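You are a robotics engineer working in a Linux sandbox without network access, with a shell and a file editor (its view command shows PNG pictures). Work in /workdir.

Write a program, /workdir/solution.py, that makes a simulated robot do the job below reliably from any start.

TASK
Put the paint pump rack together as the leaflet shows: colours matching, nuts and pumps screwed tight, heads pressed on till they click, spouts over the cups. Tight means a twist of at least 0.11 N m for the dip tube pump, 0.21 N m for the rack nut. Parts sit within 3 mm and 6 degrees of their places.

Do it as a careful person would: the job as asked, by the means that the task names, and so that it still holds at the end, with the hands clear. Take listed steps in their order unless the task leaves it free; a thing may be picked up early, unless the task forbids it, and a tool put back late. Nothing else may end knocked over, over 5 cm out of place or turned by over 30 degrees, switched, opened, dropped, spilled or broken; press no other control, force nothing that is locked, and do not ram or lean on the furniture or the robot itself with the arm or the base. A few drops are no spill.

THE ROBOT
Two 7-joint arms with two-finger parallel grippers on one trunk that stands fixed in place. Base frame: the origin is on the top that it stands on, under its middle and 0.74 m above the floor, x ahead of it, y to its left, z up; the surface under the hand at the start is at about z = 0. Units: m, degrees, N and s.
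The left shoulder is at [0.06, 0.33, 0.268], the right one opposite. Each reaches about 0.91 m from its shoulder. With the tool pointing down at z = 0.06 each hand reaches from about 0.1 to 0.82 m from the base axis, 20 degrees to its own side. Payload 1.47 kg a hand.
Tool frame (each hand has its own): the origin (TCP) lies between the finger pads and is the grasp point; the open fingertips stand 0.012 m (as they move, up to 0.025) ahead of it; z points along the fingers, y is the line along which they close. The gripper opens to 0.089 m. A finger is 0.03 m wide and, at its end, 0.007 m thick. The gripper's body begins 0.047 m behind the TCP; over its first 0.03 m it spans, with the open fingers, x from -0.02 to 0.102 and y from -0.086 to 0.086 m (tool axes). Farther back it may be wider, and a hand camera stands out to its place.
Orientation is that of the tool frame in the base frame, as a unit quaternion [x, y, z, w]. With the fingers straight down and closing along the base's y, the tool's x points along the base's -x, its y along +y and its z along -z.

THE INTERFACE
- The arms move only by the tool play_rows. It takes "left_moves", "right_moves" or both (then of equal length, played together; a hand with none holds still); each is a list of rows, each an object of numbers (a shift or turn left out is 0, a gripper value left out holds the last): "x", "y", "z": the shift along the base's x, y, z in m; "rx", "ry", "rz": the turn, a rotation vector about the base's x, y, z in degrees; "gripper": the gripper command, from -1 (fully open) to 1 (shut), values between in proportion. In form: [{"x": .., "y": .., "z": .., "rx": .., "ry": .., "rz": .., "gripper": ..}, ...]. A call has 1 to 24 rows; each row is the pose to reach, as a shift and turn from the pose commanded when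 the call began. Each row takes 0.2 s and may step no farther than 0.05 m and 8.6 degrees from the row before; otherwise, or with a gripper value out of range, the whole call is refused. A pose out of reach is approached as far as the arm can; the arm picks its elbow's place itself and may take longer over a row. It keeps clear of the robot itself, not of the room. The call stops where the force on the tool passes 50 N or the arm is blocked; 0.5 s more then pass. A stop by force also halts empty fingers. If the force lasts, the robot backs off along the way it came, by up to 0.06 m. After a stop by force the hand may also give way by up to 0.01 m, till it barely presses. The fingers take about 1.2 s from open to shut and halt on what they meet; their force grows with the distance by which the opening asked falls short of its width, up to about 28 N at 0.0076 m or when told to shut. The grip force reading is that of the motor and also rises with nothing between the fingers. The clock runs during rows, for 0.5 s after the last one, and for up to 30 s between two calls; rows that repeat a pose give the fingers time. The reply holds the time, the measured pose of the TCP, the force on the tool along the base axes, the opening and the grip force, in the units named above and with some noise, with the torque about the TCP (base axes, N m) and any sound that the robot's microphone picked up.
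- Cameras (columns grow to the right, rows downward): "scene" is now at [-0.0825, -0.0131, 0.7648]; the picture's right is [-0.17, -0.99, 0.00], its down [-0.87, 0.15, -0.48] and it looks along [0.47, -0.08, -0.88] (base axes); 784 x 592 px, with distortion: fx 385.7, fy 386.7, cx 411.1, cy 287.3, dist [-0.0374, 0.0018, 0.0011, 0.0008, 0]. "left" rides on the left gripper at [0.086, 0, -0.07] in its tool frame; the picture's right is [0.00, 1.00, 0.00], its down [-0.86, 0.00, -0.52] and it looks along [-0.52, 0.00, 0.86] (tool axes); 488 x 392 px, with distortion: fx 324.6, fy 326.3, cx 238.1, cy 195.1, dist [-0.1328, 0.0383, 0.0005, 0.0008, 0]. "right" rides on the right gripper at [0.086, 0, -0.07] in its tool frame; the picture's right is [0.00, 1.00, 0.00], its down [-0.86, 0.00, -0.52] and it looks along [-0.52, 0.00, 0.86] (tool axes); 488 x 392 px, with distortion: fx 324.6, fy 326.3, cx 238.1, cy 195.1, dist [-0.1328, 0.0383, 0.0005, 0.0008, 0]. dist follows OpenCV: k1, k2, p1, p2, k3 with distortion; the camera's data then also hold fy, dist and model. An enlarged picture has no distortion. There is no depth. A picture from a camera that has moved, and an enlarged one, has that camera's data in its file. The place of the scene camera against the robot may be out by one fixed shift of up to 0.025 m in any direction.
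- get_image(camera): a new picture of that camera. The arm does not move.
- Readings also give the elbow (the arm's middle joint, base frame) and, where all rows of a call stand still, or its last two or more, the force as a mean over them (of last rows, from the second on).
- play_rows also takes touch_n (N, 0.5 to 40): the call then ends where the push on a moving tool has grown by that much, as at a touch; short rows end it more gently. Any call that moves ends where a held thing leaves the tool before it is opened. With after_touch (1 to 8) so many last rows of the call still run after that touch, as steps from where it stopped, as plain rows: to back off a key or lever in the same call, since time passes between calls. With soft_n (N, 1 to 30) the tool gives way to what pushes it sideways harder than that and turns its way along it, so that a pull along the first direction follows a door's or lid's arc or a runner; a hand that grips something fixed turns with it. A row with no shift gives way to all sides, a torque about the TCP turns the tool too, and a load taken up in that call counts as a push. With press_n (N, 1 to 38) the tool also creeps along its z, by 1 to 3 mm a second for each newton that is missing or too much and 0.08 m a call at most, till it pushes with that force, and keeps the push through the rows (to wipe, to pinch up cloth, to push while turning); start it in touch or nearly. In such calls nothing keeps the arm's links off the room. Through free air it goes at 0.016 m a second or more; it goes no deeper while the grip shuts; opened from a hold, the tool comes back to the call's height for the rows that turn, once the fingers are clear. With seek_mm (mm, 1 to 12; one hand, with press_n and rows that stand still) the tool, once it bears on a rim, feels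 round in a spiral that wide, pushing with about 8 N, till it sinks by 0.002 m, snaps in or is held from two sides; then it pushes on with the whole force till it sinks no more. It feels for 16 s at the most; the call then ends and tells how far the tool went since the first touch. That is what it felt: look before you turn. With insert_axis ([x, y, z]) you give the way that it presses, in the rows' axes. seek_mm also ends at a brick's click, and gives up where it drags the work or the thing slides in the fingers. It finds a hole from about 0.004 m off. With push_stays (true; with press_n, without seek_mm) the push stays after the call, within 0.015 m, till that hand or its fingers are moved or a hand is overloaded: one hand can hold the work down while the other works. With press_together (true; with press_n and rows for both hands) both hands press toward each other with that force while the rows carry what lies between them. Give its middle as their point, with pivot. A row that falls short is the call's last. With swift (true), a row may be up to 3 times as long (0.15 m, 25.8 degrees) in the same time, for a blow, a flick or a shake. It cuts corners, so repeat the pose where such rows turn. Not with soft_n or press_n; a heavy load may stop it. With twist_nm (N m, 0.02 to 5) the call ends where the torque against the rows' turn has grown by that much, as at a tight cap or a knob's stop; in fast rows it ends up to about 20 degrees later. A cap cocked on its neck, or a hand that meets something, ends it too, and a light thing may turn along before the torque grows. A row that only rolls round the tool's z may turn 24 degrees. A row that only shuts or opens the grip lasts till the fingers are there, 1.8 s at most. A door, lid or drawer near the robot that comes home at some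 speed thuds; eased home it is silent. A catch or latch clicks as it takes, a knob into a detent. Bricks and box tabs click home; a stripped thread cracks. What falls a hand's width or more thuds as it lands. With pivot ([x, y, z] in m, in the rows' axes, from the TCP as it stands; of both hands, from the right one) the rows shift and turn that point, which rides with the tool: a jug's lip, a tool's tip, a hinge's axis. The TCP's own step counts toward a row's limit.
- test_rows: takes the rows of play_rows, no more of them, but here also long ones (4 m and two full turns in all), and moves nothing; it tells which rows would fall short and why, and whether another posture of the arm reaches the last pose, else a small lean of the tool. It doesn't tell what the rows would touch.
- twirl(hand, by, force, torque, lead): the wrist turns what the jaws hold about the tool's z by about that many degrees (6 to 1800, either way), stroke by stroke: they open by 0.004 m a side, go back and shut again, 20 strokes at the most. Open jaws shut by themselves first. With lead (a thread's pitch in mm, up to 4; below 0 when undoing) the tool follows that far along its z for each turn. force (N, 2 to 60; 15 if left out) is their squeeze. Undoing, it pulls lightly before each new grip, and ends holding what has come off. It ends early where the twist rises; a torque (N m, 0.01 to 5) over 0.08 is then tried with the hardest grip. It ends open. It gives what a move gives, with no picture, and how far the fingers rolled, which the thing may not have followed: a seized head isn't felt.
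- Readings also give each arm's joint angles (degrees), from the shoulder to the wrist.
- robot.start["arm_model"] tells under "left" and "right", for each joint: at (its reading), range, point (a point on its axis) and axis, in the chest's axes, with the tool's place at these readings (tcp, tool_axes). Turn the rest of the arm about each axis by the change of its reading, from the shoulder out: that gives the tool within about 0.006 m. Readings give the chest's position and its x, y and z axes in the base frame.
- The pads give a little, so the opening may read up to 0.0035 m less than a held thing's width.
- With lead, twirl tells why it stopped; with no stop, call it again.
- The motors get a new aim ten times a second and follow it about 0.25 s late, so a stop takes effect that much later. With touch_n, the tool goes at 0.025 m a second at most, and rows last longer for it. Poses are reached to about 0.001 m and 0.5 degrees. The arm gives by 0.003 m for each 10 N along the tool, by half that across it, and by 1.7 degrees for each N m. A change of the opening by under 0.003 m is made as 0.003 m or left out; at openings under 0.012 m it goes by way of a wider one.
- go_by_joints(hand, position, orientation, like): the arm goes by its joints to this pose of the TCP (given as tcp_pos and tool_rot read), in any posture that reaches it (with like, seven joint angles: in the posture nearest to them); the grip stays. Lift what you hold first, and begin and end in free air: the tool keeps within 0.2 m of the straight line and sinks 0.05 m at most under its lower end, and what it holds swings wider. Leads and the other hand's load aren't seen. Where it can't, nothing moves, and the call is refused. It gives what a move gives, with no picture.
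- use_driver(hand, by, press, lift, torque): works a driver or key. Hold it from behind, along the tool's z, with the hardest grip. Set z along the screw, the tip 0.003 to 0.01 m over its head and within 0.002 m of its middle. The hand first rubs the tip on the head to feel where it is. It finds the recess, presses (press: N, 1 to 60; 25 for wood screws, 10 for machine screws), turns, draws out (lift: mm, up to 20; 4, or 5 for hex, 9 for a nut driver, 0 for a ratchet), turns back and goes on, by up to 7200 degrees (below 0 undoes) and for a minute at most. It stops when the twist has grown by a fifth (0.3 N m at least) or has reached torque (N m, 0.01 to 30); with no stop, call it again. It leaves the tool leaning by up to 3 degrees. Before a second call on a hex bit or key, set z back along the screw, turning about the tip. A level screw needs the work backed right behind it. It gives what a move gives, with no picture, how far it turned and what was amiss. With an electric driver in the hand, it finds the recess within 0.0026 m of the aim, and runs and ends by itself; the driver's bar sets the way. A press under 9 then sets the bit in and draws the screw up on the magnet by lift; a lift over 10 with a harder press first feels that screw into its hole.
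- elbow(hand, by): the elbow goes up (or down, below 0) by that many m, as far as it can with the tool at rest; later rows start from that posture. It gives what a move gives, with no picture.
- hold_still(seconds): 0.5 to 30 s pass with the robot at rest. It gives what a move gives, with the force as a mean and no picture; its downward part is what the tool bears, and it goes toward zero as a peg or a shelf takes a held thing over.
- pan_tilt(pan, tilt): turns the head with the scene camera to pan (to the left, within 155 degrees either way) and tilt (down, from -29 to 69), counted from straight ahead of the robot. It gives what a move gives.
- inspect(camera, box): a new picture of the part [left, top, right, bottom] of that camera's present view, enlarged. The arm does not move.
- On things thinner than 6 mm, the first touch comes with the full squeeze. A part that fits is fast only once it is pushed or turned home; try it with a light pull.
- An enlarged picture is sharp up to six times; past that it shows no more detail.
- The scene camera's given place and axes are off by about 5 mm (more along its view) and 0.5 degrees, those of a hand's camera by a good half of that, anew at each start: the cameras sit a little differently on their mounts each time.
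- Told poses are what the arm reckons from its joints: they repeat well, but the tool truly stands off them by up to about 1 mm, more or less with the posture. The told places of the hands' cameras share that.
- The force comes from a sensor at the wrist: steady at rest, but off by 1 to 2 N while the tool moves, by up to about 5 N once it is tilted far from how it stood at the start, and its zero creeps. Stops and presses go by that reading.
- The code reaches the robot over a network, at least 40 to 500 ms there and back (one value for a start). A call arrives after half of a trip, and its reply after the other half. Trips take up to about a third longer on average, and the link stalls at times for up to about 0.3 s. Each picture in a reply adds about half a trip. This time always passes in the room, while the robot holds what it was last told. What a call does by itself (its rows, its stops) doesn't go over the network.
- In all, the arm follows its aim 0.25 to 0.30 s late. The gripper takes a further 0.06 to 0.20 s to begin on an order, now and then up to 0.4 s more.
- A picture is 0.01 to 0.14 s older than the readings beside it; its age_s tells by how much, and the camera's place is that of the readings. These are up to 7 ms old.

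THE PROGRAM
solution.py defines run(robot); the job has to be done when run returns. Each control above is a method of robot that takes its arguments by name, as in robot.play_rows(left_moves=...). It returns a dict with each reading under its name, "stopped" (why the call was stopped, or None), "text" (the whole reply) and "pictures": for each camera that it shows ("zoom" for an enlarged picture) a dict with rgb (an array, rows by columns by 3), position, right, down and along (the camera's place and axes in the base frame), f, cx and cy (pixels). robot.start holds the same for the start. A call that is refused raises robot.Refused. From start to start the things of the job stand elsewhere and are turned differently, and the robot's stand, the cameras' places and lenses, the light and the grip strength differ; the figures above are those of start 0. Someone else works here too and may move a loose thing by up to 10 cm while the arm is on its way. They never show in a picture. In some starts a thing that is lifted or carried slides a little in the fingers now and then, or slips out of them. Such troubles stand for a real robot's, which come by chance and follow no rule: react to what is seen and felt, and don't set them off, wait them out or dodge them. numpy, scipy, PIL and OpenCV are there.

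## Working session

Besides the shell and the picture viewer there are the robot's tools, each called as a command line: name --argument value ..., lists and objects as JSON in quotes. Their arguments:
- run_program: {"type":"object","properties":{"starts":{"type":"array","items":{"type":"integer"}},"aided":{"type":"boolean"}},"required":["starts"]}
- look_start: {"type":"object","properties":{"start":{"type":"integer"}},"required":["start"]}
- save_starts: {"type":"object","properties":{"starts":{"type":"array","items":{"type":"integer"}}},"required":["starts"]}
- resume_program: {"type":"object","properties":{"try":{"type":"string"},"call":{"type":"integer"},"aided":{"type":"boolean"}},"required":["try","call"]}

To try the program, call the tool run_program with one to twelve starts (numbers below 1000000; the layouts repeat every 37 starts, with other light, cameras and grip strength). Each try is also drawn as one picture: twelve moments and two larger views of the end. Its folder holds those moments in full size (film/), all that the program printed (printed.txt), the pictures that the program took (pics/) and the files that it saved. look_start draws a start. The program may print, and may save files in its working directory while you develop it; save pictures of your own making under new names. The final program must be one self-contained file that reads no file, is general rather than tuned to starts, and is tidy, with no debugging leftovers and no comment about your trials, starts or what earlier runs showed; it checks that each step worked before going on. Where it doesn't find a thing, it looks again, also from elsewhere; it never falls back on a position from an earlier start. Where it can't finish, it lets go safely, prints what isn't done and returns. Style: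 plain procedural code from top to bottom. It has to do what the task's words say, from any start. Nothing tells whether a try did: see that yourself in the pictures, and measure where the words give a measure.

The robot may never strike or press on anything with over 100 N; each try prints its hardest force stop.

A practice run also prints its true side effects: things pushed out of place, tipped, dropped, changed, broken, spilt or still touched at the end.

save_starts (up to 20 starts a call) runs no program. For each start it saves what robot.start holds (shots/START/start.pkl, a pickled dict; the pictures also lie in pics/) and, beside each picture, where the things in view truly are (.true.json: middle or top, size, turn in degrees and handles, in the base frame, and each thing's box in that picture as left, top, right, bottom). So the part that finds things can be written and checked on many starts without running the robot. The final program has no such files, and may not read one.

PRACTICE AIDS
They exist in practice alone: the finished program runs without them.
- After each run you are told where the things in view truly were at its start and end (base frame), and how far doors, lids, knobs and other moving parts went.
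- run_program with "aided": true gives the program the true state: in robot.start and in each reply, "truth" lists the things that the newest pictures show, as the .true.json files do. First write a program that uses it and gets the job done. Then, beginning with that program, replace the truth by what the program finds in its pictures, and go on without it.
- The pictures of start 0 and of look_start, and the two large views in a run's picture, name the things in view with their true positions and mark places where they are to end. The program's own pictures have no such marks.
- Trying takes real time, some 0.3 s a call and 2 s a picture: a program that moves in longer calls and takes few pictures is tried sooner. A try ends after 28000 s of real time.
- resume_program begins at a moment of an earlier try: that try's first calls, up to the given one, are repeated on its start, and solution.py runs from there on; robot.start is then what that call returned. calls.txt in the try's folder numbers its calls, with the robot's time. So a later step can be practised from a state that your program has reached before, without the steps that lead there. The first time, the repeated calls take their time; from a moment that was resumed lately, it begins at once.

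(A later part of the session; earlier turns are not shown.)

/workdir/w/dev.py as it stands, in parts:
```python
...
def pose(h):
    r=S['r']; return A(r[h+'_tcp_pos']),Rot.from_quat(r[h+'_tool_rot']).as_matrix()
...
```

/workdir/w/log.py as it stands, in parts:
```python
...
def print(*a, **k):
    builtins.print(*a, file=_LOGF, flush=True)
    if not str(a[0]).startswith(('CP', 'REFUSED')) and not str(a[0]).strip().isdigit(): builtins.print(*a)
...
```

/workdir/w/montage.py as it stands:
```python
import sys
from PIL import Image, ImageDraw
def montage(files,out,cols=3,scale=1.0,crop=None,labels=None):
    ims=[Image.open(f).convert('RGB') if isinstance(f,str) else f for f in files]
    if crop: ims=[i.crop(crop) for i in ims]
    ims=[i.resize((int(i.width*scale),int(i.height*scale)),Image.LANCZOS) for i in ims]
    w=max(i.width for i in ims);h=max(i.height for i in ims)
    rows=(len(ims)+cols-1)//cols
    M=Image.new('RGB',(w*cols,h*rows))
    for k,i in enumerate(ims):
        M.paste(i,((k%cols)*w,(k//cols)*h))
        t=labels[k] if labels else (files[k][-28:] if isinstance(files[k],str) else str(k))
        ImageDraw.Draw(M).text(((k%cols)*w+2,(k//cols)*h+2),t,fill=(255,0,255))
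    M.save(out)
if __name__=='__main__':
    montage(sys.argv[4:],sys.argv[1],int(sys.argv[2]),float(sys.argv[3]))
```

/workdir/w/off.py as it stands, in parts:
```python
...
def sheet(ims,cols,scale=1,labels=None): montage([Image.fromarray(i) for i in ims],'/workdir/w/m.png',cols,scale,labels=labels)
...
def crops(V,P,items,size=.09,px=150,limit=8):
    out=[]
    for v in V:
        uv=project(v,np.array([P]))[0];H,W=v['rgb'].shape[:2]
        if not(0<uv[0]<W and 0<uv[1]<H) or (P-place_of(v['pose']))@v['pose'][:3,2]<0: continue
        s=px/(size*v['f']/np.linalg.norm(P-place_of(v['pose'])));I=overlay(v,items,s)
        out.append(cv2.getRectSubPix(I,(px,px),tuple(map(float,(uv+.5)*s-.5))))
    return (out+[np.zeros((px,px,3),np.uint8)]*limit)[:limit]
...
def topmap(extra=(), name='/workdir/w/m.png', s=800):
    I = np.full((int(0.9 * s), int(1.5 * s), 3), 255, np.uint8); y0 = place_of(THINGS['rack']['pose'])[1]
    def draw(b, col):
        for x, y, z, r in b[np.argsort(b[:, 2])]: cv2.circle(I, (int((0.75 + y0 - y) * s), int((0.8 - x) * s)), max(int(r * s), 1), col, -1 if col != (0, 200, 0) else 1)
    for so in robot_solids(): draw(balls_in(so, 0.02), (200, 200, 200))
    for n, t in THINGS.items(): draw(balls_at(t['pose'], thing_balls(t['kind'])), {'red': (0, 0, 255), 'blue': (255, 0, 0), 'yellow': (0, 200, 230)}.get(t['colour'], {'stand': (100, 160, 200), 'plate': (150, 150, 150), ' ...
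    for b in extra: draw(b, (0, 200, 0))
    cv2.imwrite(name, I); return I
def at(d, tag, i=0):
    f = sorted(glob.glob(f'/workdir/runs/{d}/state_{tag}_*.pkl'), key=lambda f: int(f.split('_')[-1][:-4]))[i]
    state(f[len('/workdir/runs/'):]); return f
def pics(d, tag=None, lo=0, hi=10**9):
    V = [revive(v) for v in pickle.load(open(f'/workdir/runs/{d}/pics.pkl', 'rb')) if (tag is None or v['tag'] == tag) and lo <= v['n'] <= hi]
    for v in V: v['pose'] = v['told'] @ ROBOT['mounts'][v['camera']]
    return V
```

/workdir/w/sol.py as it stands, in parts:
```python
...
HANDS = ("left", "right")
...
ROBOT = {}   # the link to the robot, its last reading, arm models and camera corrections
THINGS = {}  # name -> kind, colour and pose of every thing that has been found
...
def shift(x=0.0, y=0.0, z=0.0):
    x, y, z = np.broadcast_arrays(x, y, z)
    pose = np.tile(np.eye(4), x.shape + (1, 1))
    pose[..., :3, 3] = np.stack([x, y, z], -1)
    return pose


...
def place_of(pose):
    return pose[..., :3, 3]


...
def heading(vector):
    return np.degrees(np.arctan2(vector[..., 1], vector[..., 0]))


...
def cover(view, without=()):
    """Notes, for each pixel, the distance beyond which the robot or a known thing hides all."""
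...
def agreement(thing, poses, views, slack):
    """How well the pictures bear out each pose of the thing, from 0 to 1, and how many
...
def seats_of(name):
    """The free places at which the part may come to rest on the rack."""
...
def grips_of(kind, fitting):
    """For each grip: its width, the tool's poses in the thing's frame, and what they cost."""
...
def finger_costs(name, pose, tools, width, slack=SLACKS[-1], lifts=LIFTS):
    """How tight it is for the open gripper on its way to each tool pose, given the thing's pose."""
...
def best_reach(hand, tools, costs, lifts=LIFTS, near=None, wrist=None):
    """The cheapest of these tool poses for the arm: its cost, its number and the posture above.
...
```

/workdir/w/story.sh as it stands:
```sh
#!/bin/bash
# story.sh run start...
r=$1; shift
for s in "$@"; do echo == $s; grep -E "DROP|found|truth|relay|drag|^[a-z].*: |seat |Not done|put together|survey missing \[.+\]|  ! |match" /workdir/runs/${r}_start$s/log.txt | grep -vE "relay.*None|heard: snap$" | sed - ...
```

```bash
cd /workdir; for s in 3011 3012 3015; do w/story.sh 041 $s | grep -v match | sed -n '/DROP cup 2/,$p'; done
```

```text
 1336 DROP cup 2 descent [0.326 0.111 0.116] [-0. -0. -0.02]
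cup 2: dev drop
 1407 found cup 2 [0.328 0.114 0.017] [-0.04 -0.03 1. ]
 1407 truth cup 2 err 1.6 [0.326, 0.113, 0.037] tilt 0
 1462 SEAT cup 2
 1504 ! play_rows heard: thud
 1504 DROP cup 3 travel [0.375 0.396 0.199] [ 0. -0.03 0.01]
cup 3: dev drop
 1540 found cup 3 [0.365 0.582 0.016] [-0.87 0.48 0.1 ]
 1540 truth cup 3 err 1.2 [0.347, 0.593, 0.018] tilt 84
 1588 SEAT cup 3
 1618 DROP red head lift [ 0.297 -0.262 0.043] [0. 0. 0.05]
red head: dev drop
 1667 found red head [ 0.291 -0.261 -0. ] [-0.01 -0.01 1. ]
 1667 truth red head err 1.5 [0.273, -0.246, 0.014] tilt 0
 1728 SEAT red head
 1728 plan yellow head relay z 0.000 tilt 0 ('right', 0.9, 0.014, 0.029, 'lean', 15)
 1761 ! in row 4 (right hand): the held thing left the tool
yellow head: the yellow head is not between the fingers as it should be
 1886 found yellow head [-0.046 0.159 0.026] [ 0.01 -0. -1. ]
 1886 truth yellow head err 2.5 [-0.067, 0.171, 0.014] tilt 180
 1886 plan yellow head relay z 0.033 tilt 90 ('left', 9.1, 0.014, 0.026, 'lean', 165)
 1970 plan yellow head relay z 0.018 tilt 0 ('right', 7.9, 0.014, 0.008, 'lean', 61)
 2022 ! in row 1 (right hand): touch
yellow head: the fingers do not get round the yellow head
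 2026 plan yellow head relay z 0.015 tilt 90 ('left', 3.7, 0.014, 0.026, 'lean', 75)
 2101 plan yellow head relay z 0.015 tilt 90 ('right', 3.3, 0.014, 0.026, 'lean', 75)
 2178 plan yellow head relay z 0.015 tilt 90 ('right', 3.1, 0.014, 0.026, 'lean', 60)
 2243 plan yellow head relay z 0.015 tilt 90 ('left', 3.3, 0.014, 0.026, 'lean', 120)
 2319 plan yellow head relay z 0.015 tilt 90 ('left', 3.2, 0.014, 0.026, 'lean', 75)
 2363 plan yellow head relay z 0.015 tilt 90 ('left', 1.3, 0.014, 0.008, 'lean', 90)
 2397 drag yellow head ('left', array([0.027, 0.029, 0. ]))
 2507 found yellow head [ 0.183 -0.012 0.011] [-0.71 0.7 0.08]
 2507 truth yellow head err 1.9 [0.189, 0.014, 0.01] tilt 85
 2507 plan yellow head relay z 0.015 tilt 90 ('right', 3.4, 0.014, 0.026, 'lean', 60)
 2585 plan yellow head relay z 0.000 tilt 0 ('left', 10.5, 0.007, 0.008, 'lean', 45)
 2613 plan yellow head relay z 0.015 tilt 90 ('right', 2.9, 0.014, 0.026, 'lean', 75)
 2666 plan yellow head relay z 0.015 tilt 90 ('left', 1.3, 0.014, 0.008, 'lean', 90)
 2708 drag yellow head ('left', array([0.04 , 0.003, 0. ]))
 2815 found yellow head [ 0.182 -0.143 0.01 ] [-0.05 0.99 0.09]
 2815 truth yellow head err 2.2 [0.204, -0.129, 0.01] tilt 85
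yellow head: the yellow head could not be picked up
 2826 plan yellow head relay z 0.015 tilt 90 ('right', 3.4, 0.014, 0.026, 'lean', 60)
 2886 ! go_by_joints stopped (right hand): the held thing left the tool
yellow head: the right arm was stopped: stopped (right hand): the held thing left the tool
 2962 found yellow head [ 0.07 -0.101 -0. ] [-0. -0. 1.]
 2962 truth yellow head err 0.4 [0.069, -0.124, 0.014] tilt 0
 2998 DROP yellow head descent [0.386 0.113 0.258] [-0. -0. -0.02]
yellow head: dev drop
 3063 found yellow head [ 0.197 -0.001 0.011] [1. 0.01 0.09]
 3063 truth yellow head err 2.0 [0.209, 0.023, 0.01] tilt 85
 3063 plan yellow head relay z 0.015 tilt 90 ('left', 2.8, 0.007, 0.008, 'lean', 90)
 3130 plan yellow head relay z 0.015 tilt 90 ('right', 1.1, 0.014, 0.008, 'lean', 90)
 3178 ! in row 1 (right hand): touch
yellow head: the fingers do not get round the yellow head
Not done: yellow head, blue head.
 1300 DROP cup 2 travel [ 0.243 -0.186 0.142] [ 0.03 -0. 0. ]
cup 2: dev drop
 1348 found cup 2 [ 0.296 -0.278 0.016] [-0.72 -0.69 0.1 ]
 1348 truth cup 2 err 0.3 [0.282, -0.292, 0.018] tilt 84
REFUSED go_by_joints it found no way there; nothing moved
 1413 SEAT cup 2
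 1448 ! play_rows heard: thud
 1448 DROP cup 3 travel [ 0.339 -0.021 0.159] [ 0.03 -0.06 0. ]
cup 3: dev drop
 1516 found cup 3 [ 0.314 -0.048 0.016] [-0.99 0.01 0.12]
 1516 truth cup 3 err 0.6 [0.295, -0.048, 0.018] tilt 84
 1569 SEAT cup 3
 1569 plan red head relay z 0.000 tilt 0 ('right', 1.7, 0.014, 0.029, 'lean', 45)
 1617 plan red head relay z 0.000 tilt 0 ('right', 2.1, 0.014, 0.029, 'lean', 15)
 1634 plan red head relay z 0.000 tilt 0 ('right', 1.8, 0.014, 0.029, 'lean', 45)
 1671 plan red head relay z 0.000 tilt 0 ('right', 2.2, 0.014, 0.029, 'lean', 15)
 1689 plan red head relay z 0.000 tilt 0 ('right', 1.8, 0.014, 0.029, 'lean', 45)
 1727 plan red head relay z 0.000 tilt 0 ('right', 1.9, 0.014, 0.029, 'lean', 45)
 1746 plan red head relay z 0.000 tilt 0 ('right', 1.7, 0.014, 0.029, 'lean', 45)
 1789 plan red head relay z 0.000 tilt 0 ('right', 2.1, 0.014, 0.029, 'lean', 15)
 1811 plan red head relay z 0.000 tilt 0 ('right', 1.8, 0.014, 0.029, 'lean', 45)
 1857 plan red head relay z 0.000 tilt 0 ('right', 2.2, 0.014, 0.029, 'lean', 15)
 1883 plan red head relay z 0.000 tilt 0 ('right', 1.8, 0.014, 0.029, 'lean', 45)
 1930 plan red head relay z 0.000 tilt 0 ('right', 2.2, 0.014, 0.029, 'lean', 15)
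red head: the red head could not be picked up
 1966 plan red head relay z 0.000 tilt 0 ('right', 2.8, 0.014, 0.029, 'lean', 45)
 2000 plan red head relay z 0.000 tilt 0 ('right', 2.2, 0.014, 0.029, 'lean', 15)
 2020 plan red head relay z 0.000 tilt 0 ('right', 1.8, 0.014, 0.029, 'lean', 45)
 2059 plan red head relay z 0.000 tilt 0 ('right', 2.2, 0.014, 0.029, 'lean', 15)
 2076 plan red head relay z 0.000 tilt 0 ('right', 1.8, 0.014, 0.029, 'lean', 45)
 2116 plan red head relay z 0.000 tilt 0 ('right', 2.1, 0.014, 0.029, 'lean', 45)
 2132 plan red head relay z 0.000 tilt 0 ('right', 1.8, 0.014, 0.029, 'lean', 45)
 2168 plan red head relay z 0.000 tilt 0 ('right', 2.2, 0.014, 0.029, 'lean', 15)
 2184 plan red head relay z 0.000 tilt 0 ('right', 1.8, 0.014, 0.029, 'lean', 45)
 2221 plan red head relay z 0.000 tilt 0 ('right', 2.1, 0.014, 0.029, 'lean', 15)
 2237 plan red head relay z 0.000 tilt 0 ('right', 1.8, 0.014, 0.029, 'lean', 45)
 2276 plan red head relay z 0.000 tilt 0 ('right', 2.2, 0.014, 0.029, 'lean', 15)
red head: the red head could not be picked up
 2306 plan red head relay z 0.000 tilt 0 ('right', 2.8, 0.014, 0.029, 'lean', 45)
 2343 plan red head relay z 0.000 tilt 0 ('right', 2.2, 0.014, 0.029, 'lean', 15)
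 2364 plan red head relay z 0.000 tilt 0 ('right', 1.8, 0.014, 0.029, 'lean', 45)
 2410 plan red head relay z 0.000 tilt 0 ('right', 2.2, 0.014, 0.029, 'lean', 15)
 2432 plan red head relay z 0.000 tilt 0 ('right', 1.8, 0.014, 0.029, 'lean', 45)
 2474 plan red head relay z 0.000 tilt 0 ('right', 2.1, 0.014, 0.029, 'lean', 45)
 2494 plan red head relay z 0.000 tilt 0 ('right', 1.8, 0.014, 0.029, 'lean', 45)
 2535 plan red head relay z 0.000 tilt 0 ('right', 2.3, 0.014, 0.029, 'lean', 15)
 2632 DROP red head travel [ 0.323 -0.089 0.194] [0.06 0.01 0.05]
red head: dev drop
 2699 found red head [ 0.289 -0.013 0.012] [0.97 0.25 0.07]
 2699 truth red head err 0.7 [0.297, 0.013, 0.01] tilt 85
 2699 plan red head relay z 0.015 tilt 90 ('left', 1.1, 0.014, 0.008, 'lean', 90)
 2767 plan red head relay z 0.015 tilt 90 ('right', 1.3, 0.014, 0.008, 'lean', 90)
 2855 plan red head relay z 0.015 tilt 90 ('right', 1.2, 0.014, 0.008, 'lean', 90)
 2931 plan red head relay z 0.015 tilt 90 ('right', 1.1, 0.014, 0.008, 'lean', 90)
 2990 plan red head relay z 0.015 tilt 90 ('left', 2.7, 0.014, 0.008, 'lean', 90)
 3062 plan red head relay z 0.015 tilt 90 ('right', 0.8, 0.014, 0.008, 'lean', 90)
 3138 plan red head relay z 0.015 tilt 90 ('right', 1.0, 0.014, 0.008, 'lean', 90)
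 3204 plan red head relay z 0.015 tilt 90 ('right', 1.2, 0.014, 0.008, 'lean', 90)
 3268 plan red head relay z 0.015 tilt 90 ('right', 1.0, 0.014, 0.008, 'lean', 90)
 3336 plan red head relay z 0.015 tilt 90 ('left', 2.8, 0.007, 0.008, 'lean', 90)
 3413 plan red head relay z 0.015 tilt 90 ('left', 2.3, 0.014, 0.008, 'lean', 90)
 3480 plan red head relay z 0.015 tilt 90 ('left', 3.1, 0.014, 0.026, 'lean', 75)
red head: the red head could not be picked up
 3552 plan red head relay z 0.015 tilt 90 ('right', 3.3, 0.014, 0.026, 'lean', 90)
 3624 ! in row 7 (right hand): the held thing left the tool
red head: the red head is not between the fingers as it should be
 3701 found red head [ 0.189 -0.137 0.012] [0.61 0.79 0.05]
 3701 truth red head err 1.1 [0.216, -0.14, 0.01] tilt 85
 3701 plan red head relay z 0.015 tilt 90 ('left', 1.6, 0.014, 0.008, 'lean', 90)
 3771 plan red head relay z 0.015 tilt 90 ('right', 3.1, 0.014, 0.026, 'lean', 60)
 3844 ! in row 4 (right hand): the held thing left the tool
red head: the red head is not between the fingers as it should be
Not done: red head, yellow head, blue head.
 1314 DROP cup 2 lift [0.209 0.213 0.1 ] [0. 0. 0.05]
cup 2: dev drop
 1375 found cup 2 [0.224 0.239 0.016] [0.87 0.48 0.11]
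 1375 truth cup 2 err 1.1 [0.241, 0.25, 0.018] tilt 84
REFUSED go_by_joints it found no way there; nothing moved
REFUSED go_by_joints it found no way there; nothing moved
 1435 SEAT cup 2
 1466 DROP cup 3 descent [ 0.383 -0.141 0.094] [-0. -0. -0.02]
cup 3: dev drop
 1620 found cup 3 [0.236 0.083 0.016] [-0.99 -0.05 0.11]
 1620 truth cup 3 err 1.0 [0.216, 0.083, 0.018] tilt 84
REFUSED go_by_joints it found no way there; nothing moved
REFUSED go_by_joints it found no way there; nothing moved
 1679 SEAT cup 3
 1718 ! play_rows heard: thud, thud
 1718 DROP red head travel [ 0.418 -0.067 0.288] [0.01 0.03 0.01]
red head: dev drop
 1777 found red head [ 0.193 -0.125 0.013] [0.92 0.37 0.09]
 1777 truth red head err 1.2 [0.197, -0.099, 0.01] tilt 85
 1777 plan red head relay z 0.015 tilt 90 ('left', 5.4, 0.007, 0.027, 'lean', 90)
 1842 plan red head relay z 0.000 tilt 0 ('right', 9.3, 0.014, 0.008, 'lean', 33)
 1882 plan red head relay z 0.015 tilt 90 ('right', 1.1, 0.014, 0.008, 'lean', 90)
 1948 plan red head relay z 0.015 tilt 90 ('right', 1.0, 0.014, 0.008, 'lean', 90)
 2012 plan red head relay z 0.015 tilt 90 ('right', 1.0, 0.014, 0.008, 'lean', 90)
 2056 ! in row 1 (right hand): touch
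red head: the fingers do not get round the red head
 2059 plan red head relay z 0.015 tilt 90 ('left', 3.8, 0.014, 0.026, 'lean', 120)
 2100 plan red head relay z 0.015 tilt 90 ('left', 1.1, 0.014, 0.027, 'lean', 90)
 2163 plan red head relay z 0.018 tilt 0 ('right', 9.7, 0.007, 0.008, 'lean', 60)
 2205 ! in row 1 (right hand): touch
 2288 SEAT red head
 2322 DROP yellow head descent [ 0.435 -0.054 0.212] [-0. -0. -0.02]
yellow head: dev drop
 2390 found yellow head [ 0.395 -0.104 0.028] [-0.98 0.02 0.22]
 2390 truth yellow head err 21.5 [0.382, -0.082, 0.036] tilt 85
```

```bash
cd /workdir; w/story.sh 041 2005 2011 2015 | grep -v match | grep -v "SEAT.*bottle"
```

```text
== 2005
 233 ! in row 1 (left hand): the held thing left the tool
yellow bottle: the yellow bottle is not between the fingers as it should be
 273 found yellow bottle [ 0.493 0.585 -0. ] [ 0. -0. 1.]
 273 truth yellow bottle err 1.1 [0.493, 0.586, 0.061] tilt 0
 424 SEAT plate
 456 DROP nut 1 descent [0.413 0.097 0.217] [-0. -0. -0.02]
nut 1: dev drop
 537 found nut 1 [0.414 0.097 0.13 ] [-0.01 -0.02 1. ]
 537 truth nut 1 err 0.9 [0.414, 0.097, 0.139] tilt 0
 770 SEAT nut 1
 799 ! play_rows heard: thud, thud
 799 DROP nut 2 descent [0.41 0.394 0.26 ] [-0. -0. -0.02]
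nut 2: dev drop
 991 found nut 2 [ 0.121 0.227 -0. ] [ 0. -0.01 1. ]
 991 truth nut 2 err 0.5 [0.121, 0.227, 0.01] tilt 0
 991 plan yellow head relay z 0.000 tilt 0 ('right', 8.7, 0.014, 0.029, 'lean', 60)
 1050 ! play_rows right hand out of reach, approached as far as the arm can: row 1 (row 1: the arm would meet the robot's body; sh
 1050 ! play_rows right hand out of reach, approached as far as the arm can: row 1 (row 1: the arm would meet the robot's body; sh
nut 2: the yellow head is not between the fingers as it should be
 1119 found yellow head [0.096 0.217 0. ] [-0. 0. 1.]
 1119 truth yellow head err 0.6 [0.115, 0.206, 0.014] tilt 0
 1119 plan yellow head relay z 0.000 tilt 0 ('left', 8.0, 0.007, 0.029, 'lean', 45)
 1172 ! play_rows left hand out of reach, approached as far as the arm can: row 1 (row 1: the arm would meet the robot's body; sho
 1173 ! play_rows left hand out of reach, approached as far as the arm can: row 1 (row 1: the arm would meet the robot's body; sho
nut 2: the yellow head is not between the fingers as it should be
 1263 found yellow head [ 0.095 0.217 -0. ] [-0. -0. 1.]
 1263 truth yellow head err 0.5 [0.115, 0.206, 0.014] tilt 0
 1263 plan yellow head relay z 0.000 tilt 0 ('right', 8.5, 0.007, 0.029, 'lean', 45)
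 1321 ! play_rows right hand out of reach, approached as far as the arm can: row 1 (row 1: the arm would meet the robot's body; sh
 1322 ! play_rows right hand out of reach, approached as far as the arm can: row 1 (row 1: the arm would meet the robot's body; sh
nut 2: the yellow head is not between the fingers as it should be
 1407 found yellow head [ 0.095 0.217 -0. ] [-0. -0. 1.]
 1407 truth yellow head err 0.6 [0.115, 0.206, 0.014] tilt 0
 1407 plan yellow head relay z 0.000 tilt 0 ('left', 11.8, 0.014, 0.029, 'lean', 45)
 1453 ! play_rows left hand out of reach, approached as far as the arm can: row 1 (row 1: the arm would meet the robot's body; sho
 1454 ! play_rows left hand out of reach, approached as far as the arm can: row 1 (row 1: the arm would meet the robot's body; sho
nut 2: the yellow head is not between the fingers as it should be
 1524 found yellow head [ 0.095 0.217 -0. ] [-0. -0. 1.]
 1524 truth yellow head err 0.7 [0.115, 0.206, 0.014] tilt 0
 1524 plan yellow head relay z 0.000 tilt 0 ('left', 13.5, 0.014, 0.008, 'lean', 52, 'way', [-0.03, 0.0, 0.03])
 1595 plan nut 2 relay z 0.000 tilt 0 ('right', 0.9, 0.014, 0.03, 'lean', 15)
 1889 SEAT nut 2
 1932 DROP red pump lift [0.079 0.157 0.091] [0. 0. 0.05]
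red pump: dev drop
 2021 found red pump [0.061 0.157 0.019] [ 0.43 -0.9 -0. ]
 2021 truth red pump err 0.5 [0.052, 0.177, 0.019] tilt 90
 2199 SEAT red pump
 2356 SEAT yellow pump
 2393 ! play_rows heard: thud
 2393 DROP blue pump travel [ 0.33 -0.178 0.163] [0.03 0.03 0.03]
blue pump: dev drop
 2478 found blue pump [ 0.475 -0.246 0.019] [-0.93 0.38 -0.01]
 2478 truth blue pump err 1.2 [0.496, -0.253, 0.019] tilt 90
 2645 SEAT blue pump
The rack is put together.
== 2011
 375 SEAT plate
 415 DROP nut 1 descent [ 0.446 -0.112 0.193] [-0. -0. -0.02]
nut 1: dev drop
 470 found nut 1 [ 0.446 -0.111 0.13 ] [0.03 0.02 1. ]
 470 truth nut 1 err 0.6 [0.446, -0.111, 0.139] tilt 0
 688 SEAT nut 1
 718 DROP nut 2 descent [0.452 0.189 0.191] [-0. -0. -0.02]
nut 2: dev drop
 784 found nut 2 [0.451 0.189 0.129] [-0.02 -0. 1. ]
 784 truth nut 2 err 0.7 [0.45, 0.189, 0.139] tilt 0
 1007 SEAT nut 2
 1007 plan red pump relay z 0.019 tilt 90 ('right', 1.9, 0.014, 0.038, 'lean', 135)
 1118 ! play_rows heard: thud
 1118 DROP red pump descent [0.446 0.125 0.267] [-0. -0. -0.02]
red pump: dev drop
 1500 found red pump [0.446 0.125 0.132] [ 0. -0. 1.]
 1500 truth red pump err 0.4 [0.446, 0.125, 0.11] tilt 0
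 1673 SEAT red pump
 1816 SEAT yellow pump
 1816 plan blue pump relay z 0.019 tilt 90 ('left', 5.8, 0.014, 0.016, 'lean', 90)
REFUSED go_by_joints it found no way there; nothing moved
 1925 ! play_rows heard: thud
 1925 DROP blue pump descent [ 0.446 -0.04 0.27 ] [-0. -0. -0.02]
blue pump: dev drop
 2366 found blue pump [ 0.444 -0.04 0.137] [-0.15 -0.18 0.97]
 2366 truth blue pump err 0.2 [0.447, -0.036, 0.115] tilt 14
 2510 SEAT blue pump
The rack is put together.
== 2015
 351 SEAT plate
 376 ! play_rows heard: thud
 376 DROP nut 1 travel [0.411 0.269 0.17 ] [ 0.03 -0.04 0.06]
nut 1: dev drop
 454 found nut 1 [0.297 0.319 0.026] [ 0.22 -0. -0.97]
 454 truth nut 1 err 2.6 [0.301, 0.319, 0.014] tilt 90
 454 plan nut 1 relay z 0.015 tilt 90 ('right', 3.7, 0.014, 0.03, 'lean', 135)
nut 1: the nut 1 is not between the fingers as it should be
 593 found nut 1 [0.304 0.326 0.022] [-0.43 -0.72 -0.54]
 593 truth nut 1 err 5.1 [0.298, 0.315, 0.014] tilt 90
 593 plan nut 1 relay z 0.018 tilt 0 ('right', 9.3, 0.014, 0.03, 'lean', 75)
 637 plan nut 1 relay z 0.000 tilt 0 ('right', 4.5, 0.014, 0.03, 'lean', 45)
 715 ! play_rows heard: thud | stopped in row 4 (left hand): the held thing left the tool
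nut 1: the nut 1 is not between the fingers as it should be
 778 found nut 1 [0.232 0.119 0. ] [0. 0.01 1. ]
 778 truth nut 1 err 1.3 [0.231, 0.12, 0.01] tilt 0
 1007 SEAT nut 1
 1007 plan nut 2 relay z 0.000 tilt 0 ('left', 1.0, 0.014, 0.03, 'lean', 15)
 1082 DROP nut 2 descent [0.425 0.193 0.183] [-0. -0. -0.02]
nut 2: dev drop
 1129 found nut 2 [0.425 0.194 0.13 ] [ 0.01 -0.05 1. ]
 1129 truth nut 2 err 1.0 [0.425, 0.194, 0.139] tilt 0
 1351 SEAT nut 2
 1385 DROP red pump lift [ 0.155 -0.148 0.088] [0. 0. 0.05]
red pump: dev drop
 1428 found red pump [ 0.154 -0.177 0.018] [ 0.95 0.3 -0.01]
 1428 truth red pump err 1.9 [0.134, -0.185, 0.019] tilt 90
 1428 plan red pump relay z 0.019 tilt 90 ('right', 8.7, 0.007, 0.038, 'lean', 45, 'way', [0.0, 0.03, 0.03])
 1639 SEAT red pump
 1778 SEAT yellow pump
 1836 ! play_rows heard: thud
 1836 DROP blue pump descent [ 0.413 -0.04 0.267] [-0. -0. -0.02]
blue pump: dev drop
 1841 ! play_rows left hand out of reach, approached as far as the arm can: row 8 (row 8: the arm is stretched; short by 0.008 m a
 2240 found blue pump [ 0.413 -0.039 0.131] [-0. 0. 1.]
 2240 truth blue pump err 1.5 [0.413, -0.04, 0.11] tilt 0
 2378 SEAT blue pump
The rack is put together.
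```

```bash
cd /workdir/w; ls ../runs/041_start3012/state_re*; cat > t9.py <<'E'
exec(open('off.py').read())
import time
at('041_start3012','red_head',1)
name='red head'; pose=THINGS[name]['pose']; goals=seats_of(name); print(place_of(pose),heading(pose[:3,0]),place_of(goals), ROBOT['failures'])
for width,holds,lik in grips_of('head',True):
    picks=finger_costs(name,pose,pose@holds,width); puts=finger_costs(name,goals[0],goals[0]@holds,width)
    print(picks.T.round(1),puts.T.round(1))
    for i in range(6):
      for hand in HANDS:
        c,j,joints=best_reach(hand,pose@holds[i],picks[i])
        c2=best_reach(hand,goals[0]@holds[i],puts[i],near=joints) if joints is not None else None
        c3=best_reach(hand,goals[0]@holds[i],puts[i])
        print(i,hand,c,c2 and c2[0],c3[0],joints if joints is None else joints.round())
topmap()
E
python3 t9.py
```

```text
../runs/041_start3012/state_recover_1397.pkl
../runs/041_start3012/state_recover_1424.pkl
../runs/041_start3012/state_recover_548.pkl
../runs/041_start3012/state_recover_632.pkl
../runs/041_start3012/state_recover_791.pkl
../runs/041_start3012/state_recover_882.pkl
../runs/041_start3012/state_recover_995.pkl
../runs/041_start3012/state_red_bottle_74.pkl
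../runs/041_start3012/state_red_head_1023.pkl
../runs/041_start3012/state_red_head_1398.pkl
../runs/041_start3012/state_red_head_1458.pkl
../runs/041_start3012/state_red_head_695.pkl
../runs/041_start3012/state_red_head_792.pkl
../runs/041_start3012/state_red_head_883.pkl
../runs/041_start3012/state_red_pump_311.pkl
[ 0.189  -0.4702 -0.    ] 63.22957338383018 [[ 0.4419 -0.0304  0.171 ]] [('right', array([[ 0.9657,  0.0226, -0.2588,  0.1919],
       [ 0.0218, -0.9997, -0.0059, -0.4707],
       [-0.2588, -0.    , -0.9659,  0.0303],
       [ 0.    ,  0.    ,  0.    ,  1.    ]]))]
[[0. 0. 0. 0. 0. 0. 0. 0. 0. 0. 0. 0. 0. 0. 0. 0. 0. 0.]] [[0.3 0.1 0.  0.3 0.1 0.  0.3 0.1 0.  0.3 0.1 0.  0.3 0.1 0.  0.3 0.1 0. ]]
0 left inf 1.3347486083372593 0.468627945591639 [0. 0. 0. 0. 0. 0. 0.]
0 right inf 1.4731886073682208 0.5059609068191471 [0. 0. 0. 0. 0. 0. 0.]
1 left inf 1.0618975780577924 0.20770513209821118 [0. 0. 0. 0. 0. 0. 0.]
1 right inf 1.2010129503348912 0.2448918240913717 [0. 0. 0. 0. 0. 0. 0.]
2 left inf 0.9960277126827606 0.138770583148915 [0. 0. 0. 0. 0. 0. 0.]
2 right inf 1.1224801633657147 0.17582450335279204 [0. 0. 0. 0. 0. 0. 0.]
3 left inf 2.131842988216703 0.7303108563512437 [0. 0. 0. 0. 0. 0. 0.]
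3 right inf 1.3810267454365115 0.6436588650884985 [ -47.  -62.    0.  170.    0.   72. -111.]
4 left inf 1.8709210189170298 0.46938840649445945 [0. 0. 0. 0. 0. 0. 0.]
4 right inf 1.1218357368631406 0.38258724555138346 [ -47.  -62.    0.  170.    0.   73. -111.]
5 left inf 1.801987125486281 0.4004541190863611 [0. 0. 0. 0. 0. 0. 0.]
5 right inf 1.054445174896021 0.31351911531359744 [ -47.  -63.    0.  169.    0.   74. -111.]
```

View /workdir/w/m.png

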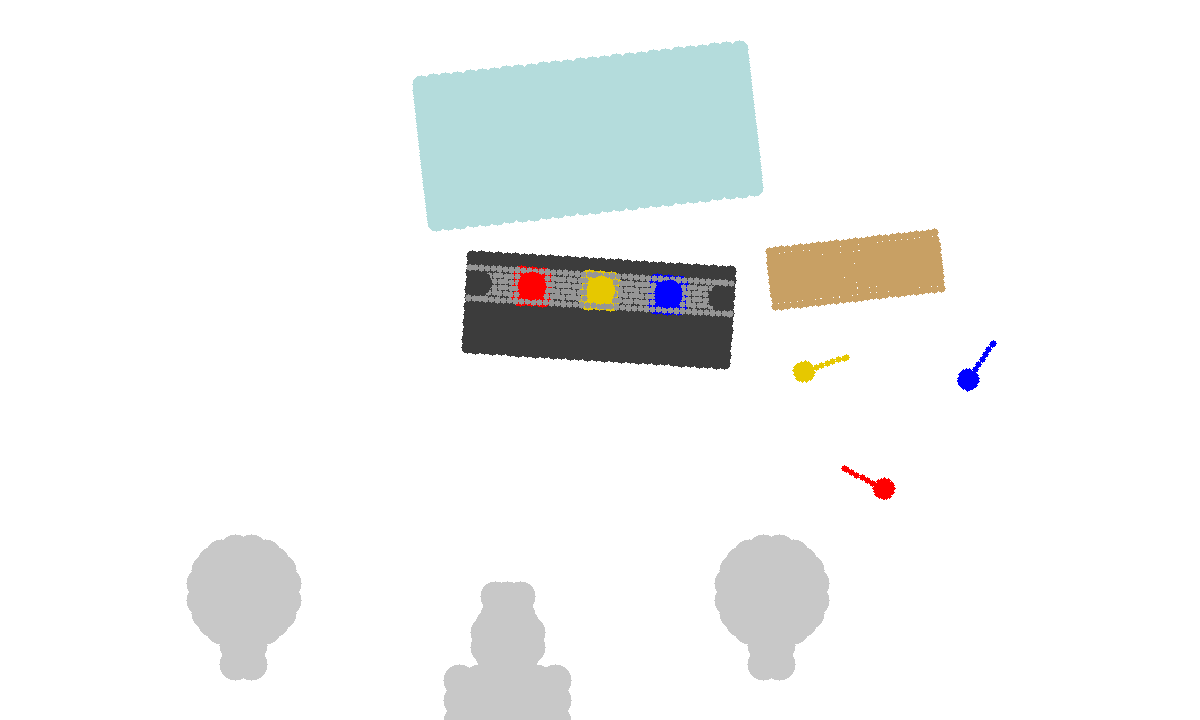

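```bash
cd /workdir; sed -n '/CP red_head 695/,$p' runs/041_start3012/log.txt | cut -c1-170 | head -40
```

```text
CP red_head 695 t 1569.1 real 1714
  1569  plan red head  None cpu 10.4
  1569  plan red head relay z 0.000 tilt 0 ('right', 1.7, 0.014, 0.029, 'lean', 45, 'way', [0.0, 0.0, 0.03]) cpu 4.3
  1603   recheck red head True ([2.2, 1.6, -0.0], [0.0, 0.0, -0.4])
  1609    match red head 2 0.46 ([0.189, -0.471, 0.0], 0)
  1609   recheck red head True ([-1.4, 0.2, -0.0], [-0.0, -0.0, -28.7])
  1617  plan red head  None cpu 8.6
  1617  plan red head relay z 0.000 tilt 0 ('right', 2.1, 0.014, 0.029, 'lean', 15, 'way', [0.0, 0.0, 0.03]) cpu 4.9
  1634    match red head 2 0.68 ([0.189, -0.47, -0.0], 1)
  1634   recheck red head True ([0.7, 0.3, -0.5], [-0.7, -0.2, 28.7])
  1634  plan red head  None cpu 9.1
  1634  plan red head relay z 0.000 tilt 0 ('right', 1.8, 0.014, 0.029, 'lean', 45, 'way', [0.0, 0.0, 0.03]) cpu 4.3
  1662    match red head 2 0.48 ([0.189, -0.471, 0.0], 0)
  1662   recheck red head True ([-1.9, 0.0, 0.5], [0.7, 0.2, -26.5])
  1671  plan red head  None cpu 10.1
  1671  plan red head relay z 0.000 tilt 0 ('right', 2.2, 0.014, 0.029, 'lean', 15, 'way', [0.0, 0.0, 0.03]) cpu 4.9
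  1689    match red head 2 0.68 ([0.189, -0.47, -0.0], 1)
  1689   recheck red head True ([1.0, 0.5, -0.1], [-0.6, -0.5, 26.4])
  1689  plan red head  None cpu 9.3
  1689  plan red head relay z 0.000 tilt 0 ('right', 1.8, 0.014, 0.029, 'lean', 45, 'way', [0.0, 0.0, 0.03]) cpu 3.4
  1718    match red head 2 0.47 ([0.189, -0.472, 0.001], 6)
  1718   recheck red head True ([-2.9, -0.4, 0.8], [-2.1, 5.0, 16.5])
  1727  plan red head  None cpu 11.0
  1727  plan red head relay z 0.000 tilt 0 ('right', 1.9, 0.014, 0.029, 'lean', 45, 'way', [0.0, 0.0, 0.03]) cpu 5.4
  1746    match red head 2 0.57 ([0.189, -0.47, -0.0], 0)
  1746   recheck red head True ([2.6, -0.1, -0.4], [2.8, -4.8, -16.6])
  1746  plan red head  None cpu 13.0
  1746  plan red head relay z 0.000 tilt 0 ('right', 1.7, 0.014, 0.029, 'lean', 45, 'way', [0.0, 0.0, 0.03]) cpu 6.1
  1779    match red head 2 0.46 ([0.188, -0.471, 0.0], 0)
  1779   recheck red head True ([-1.8, 0.1, 0.0], [0.0, -0.0, -28.6])
  1789  plan red head  None cpu 12.7
  1789  plan red head relay z 0.000 tilt 0 ('right', 2.1, 0.014, 0.029, 'lean', 15, 'way', [0.0, 0.0, 0.03]) cpu 5.8
  1811    match red head 2 0.69 ([0.189, -0.47, -0.0], 0)
  1811   recheck red head True ([0.9, 0.8, -0.4], [-0.1, -0.2, 28.7])
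  1811  plan red head  None cpu 15.5
  1811  plan red head relay z 0.000 tilt 0 ('right', 1.8, 0.014, 0.029, 'lean', 45, 'way', [0.0, 0.0, 0.03]) cpu 6.5
  1847    match red head 2 0.48 ([0.189, -0.471, 0.0], 0)
  1847   recheck red head True ([-2.0, -0.1, 0.4], [0.1, 0.2, -26.7])
  1857  plan red head  None cpu 15.9
  1857  plan red head relay z 0.000 tilt 0 ('right', 2.2, 0.014, 0.029, 'lean', 15, 'way', [0.0, 0.0, 0.03]) cpu 6.8
```

```bash
cd /workdir/w; cat > t9.py <<'E'
exec(open('off.py').read())
at('041_start3012','red_head',0)
name='red head'; P=THINGS[name]['pose']; print(place_of(P),heading(P[:3,0]))
V=pics('041_start3012',None,695,712); print([(v['n'],v['camera']) for v in V])
ims=[]
for v in V[:6]:
    cover(v,(name,)); print(v['n'],agreement(THINGS[name],P[None],[v],.0006))
    ims+=crops([v],place_of(P@shift(.02,0,.015)),[(THINGS[name],P)],size=.14,px=400,limit=1)
sheet(ims,3)
E
python3 t9.py
```

```text
[ 0.1897 -0.4723  0.    ] 63.40684237023302
[(695, 'scene'), (704, 'right'), (705, 'scene'), (708, 'right'), (709, 'scene')]
695 (array([0.]), array([0.]))
704 (array([0.5757]), array([0.7071]))
705 (array([0.]), array([0.]))
708 (array([0.0329]), array([1.1869]))
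709 (array([0.]), array([0.]))
```

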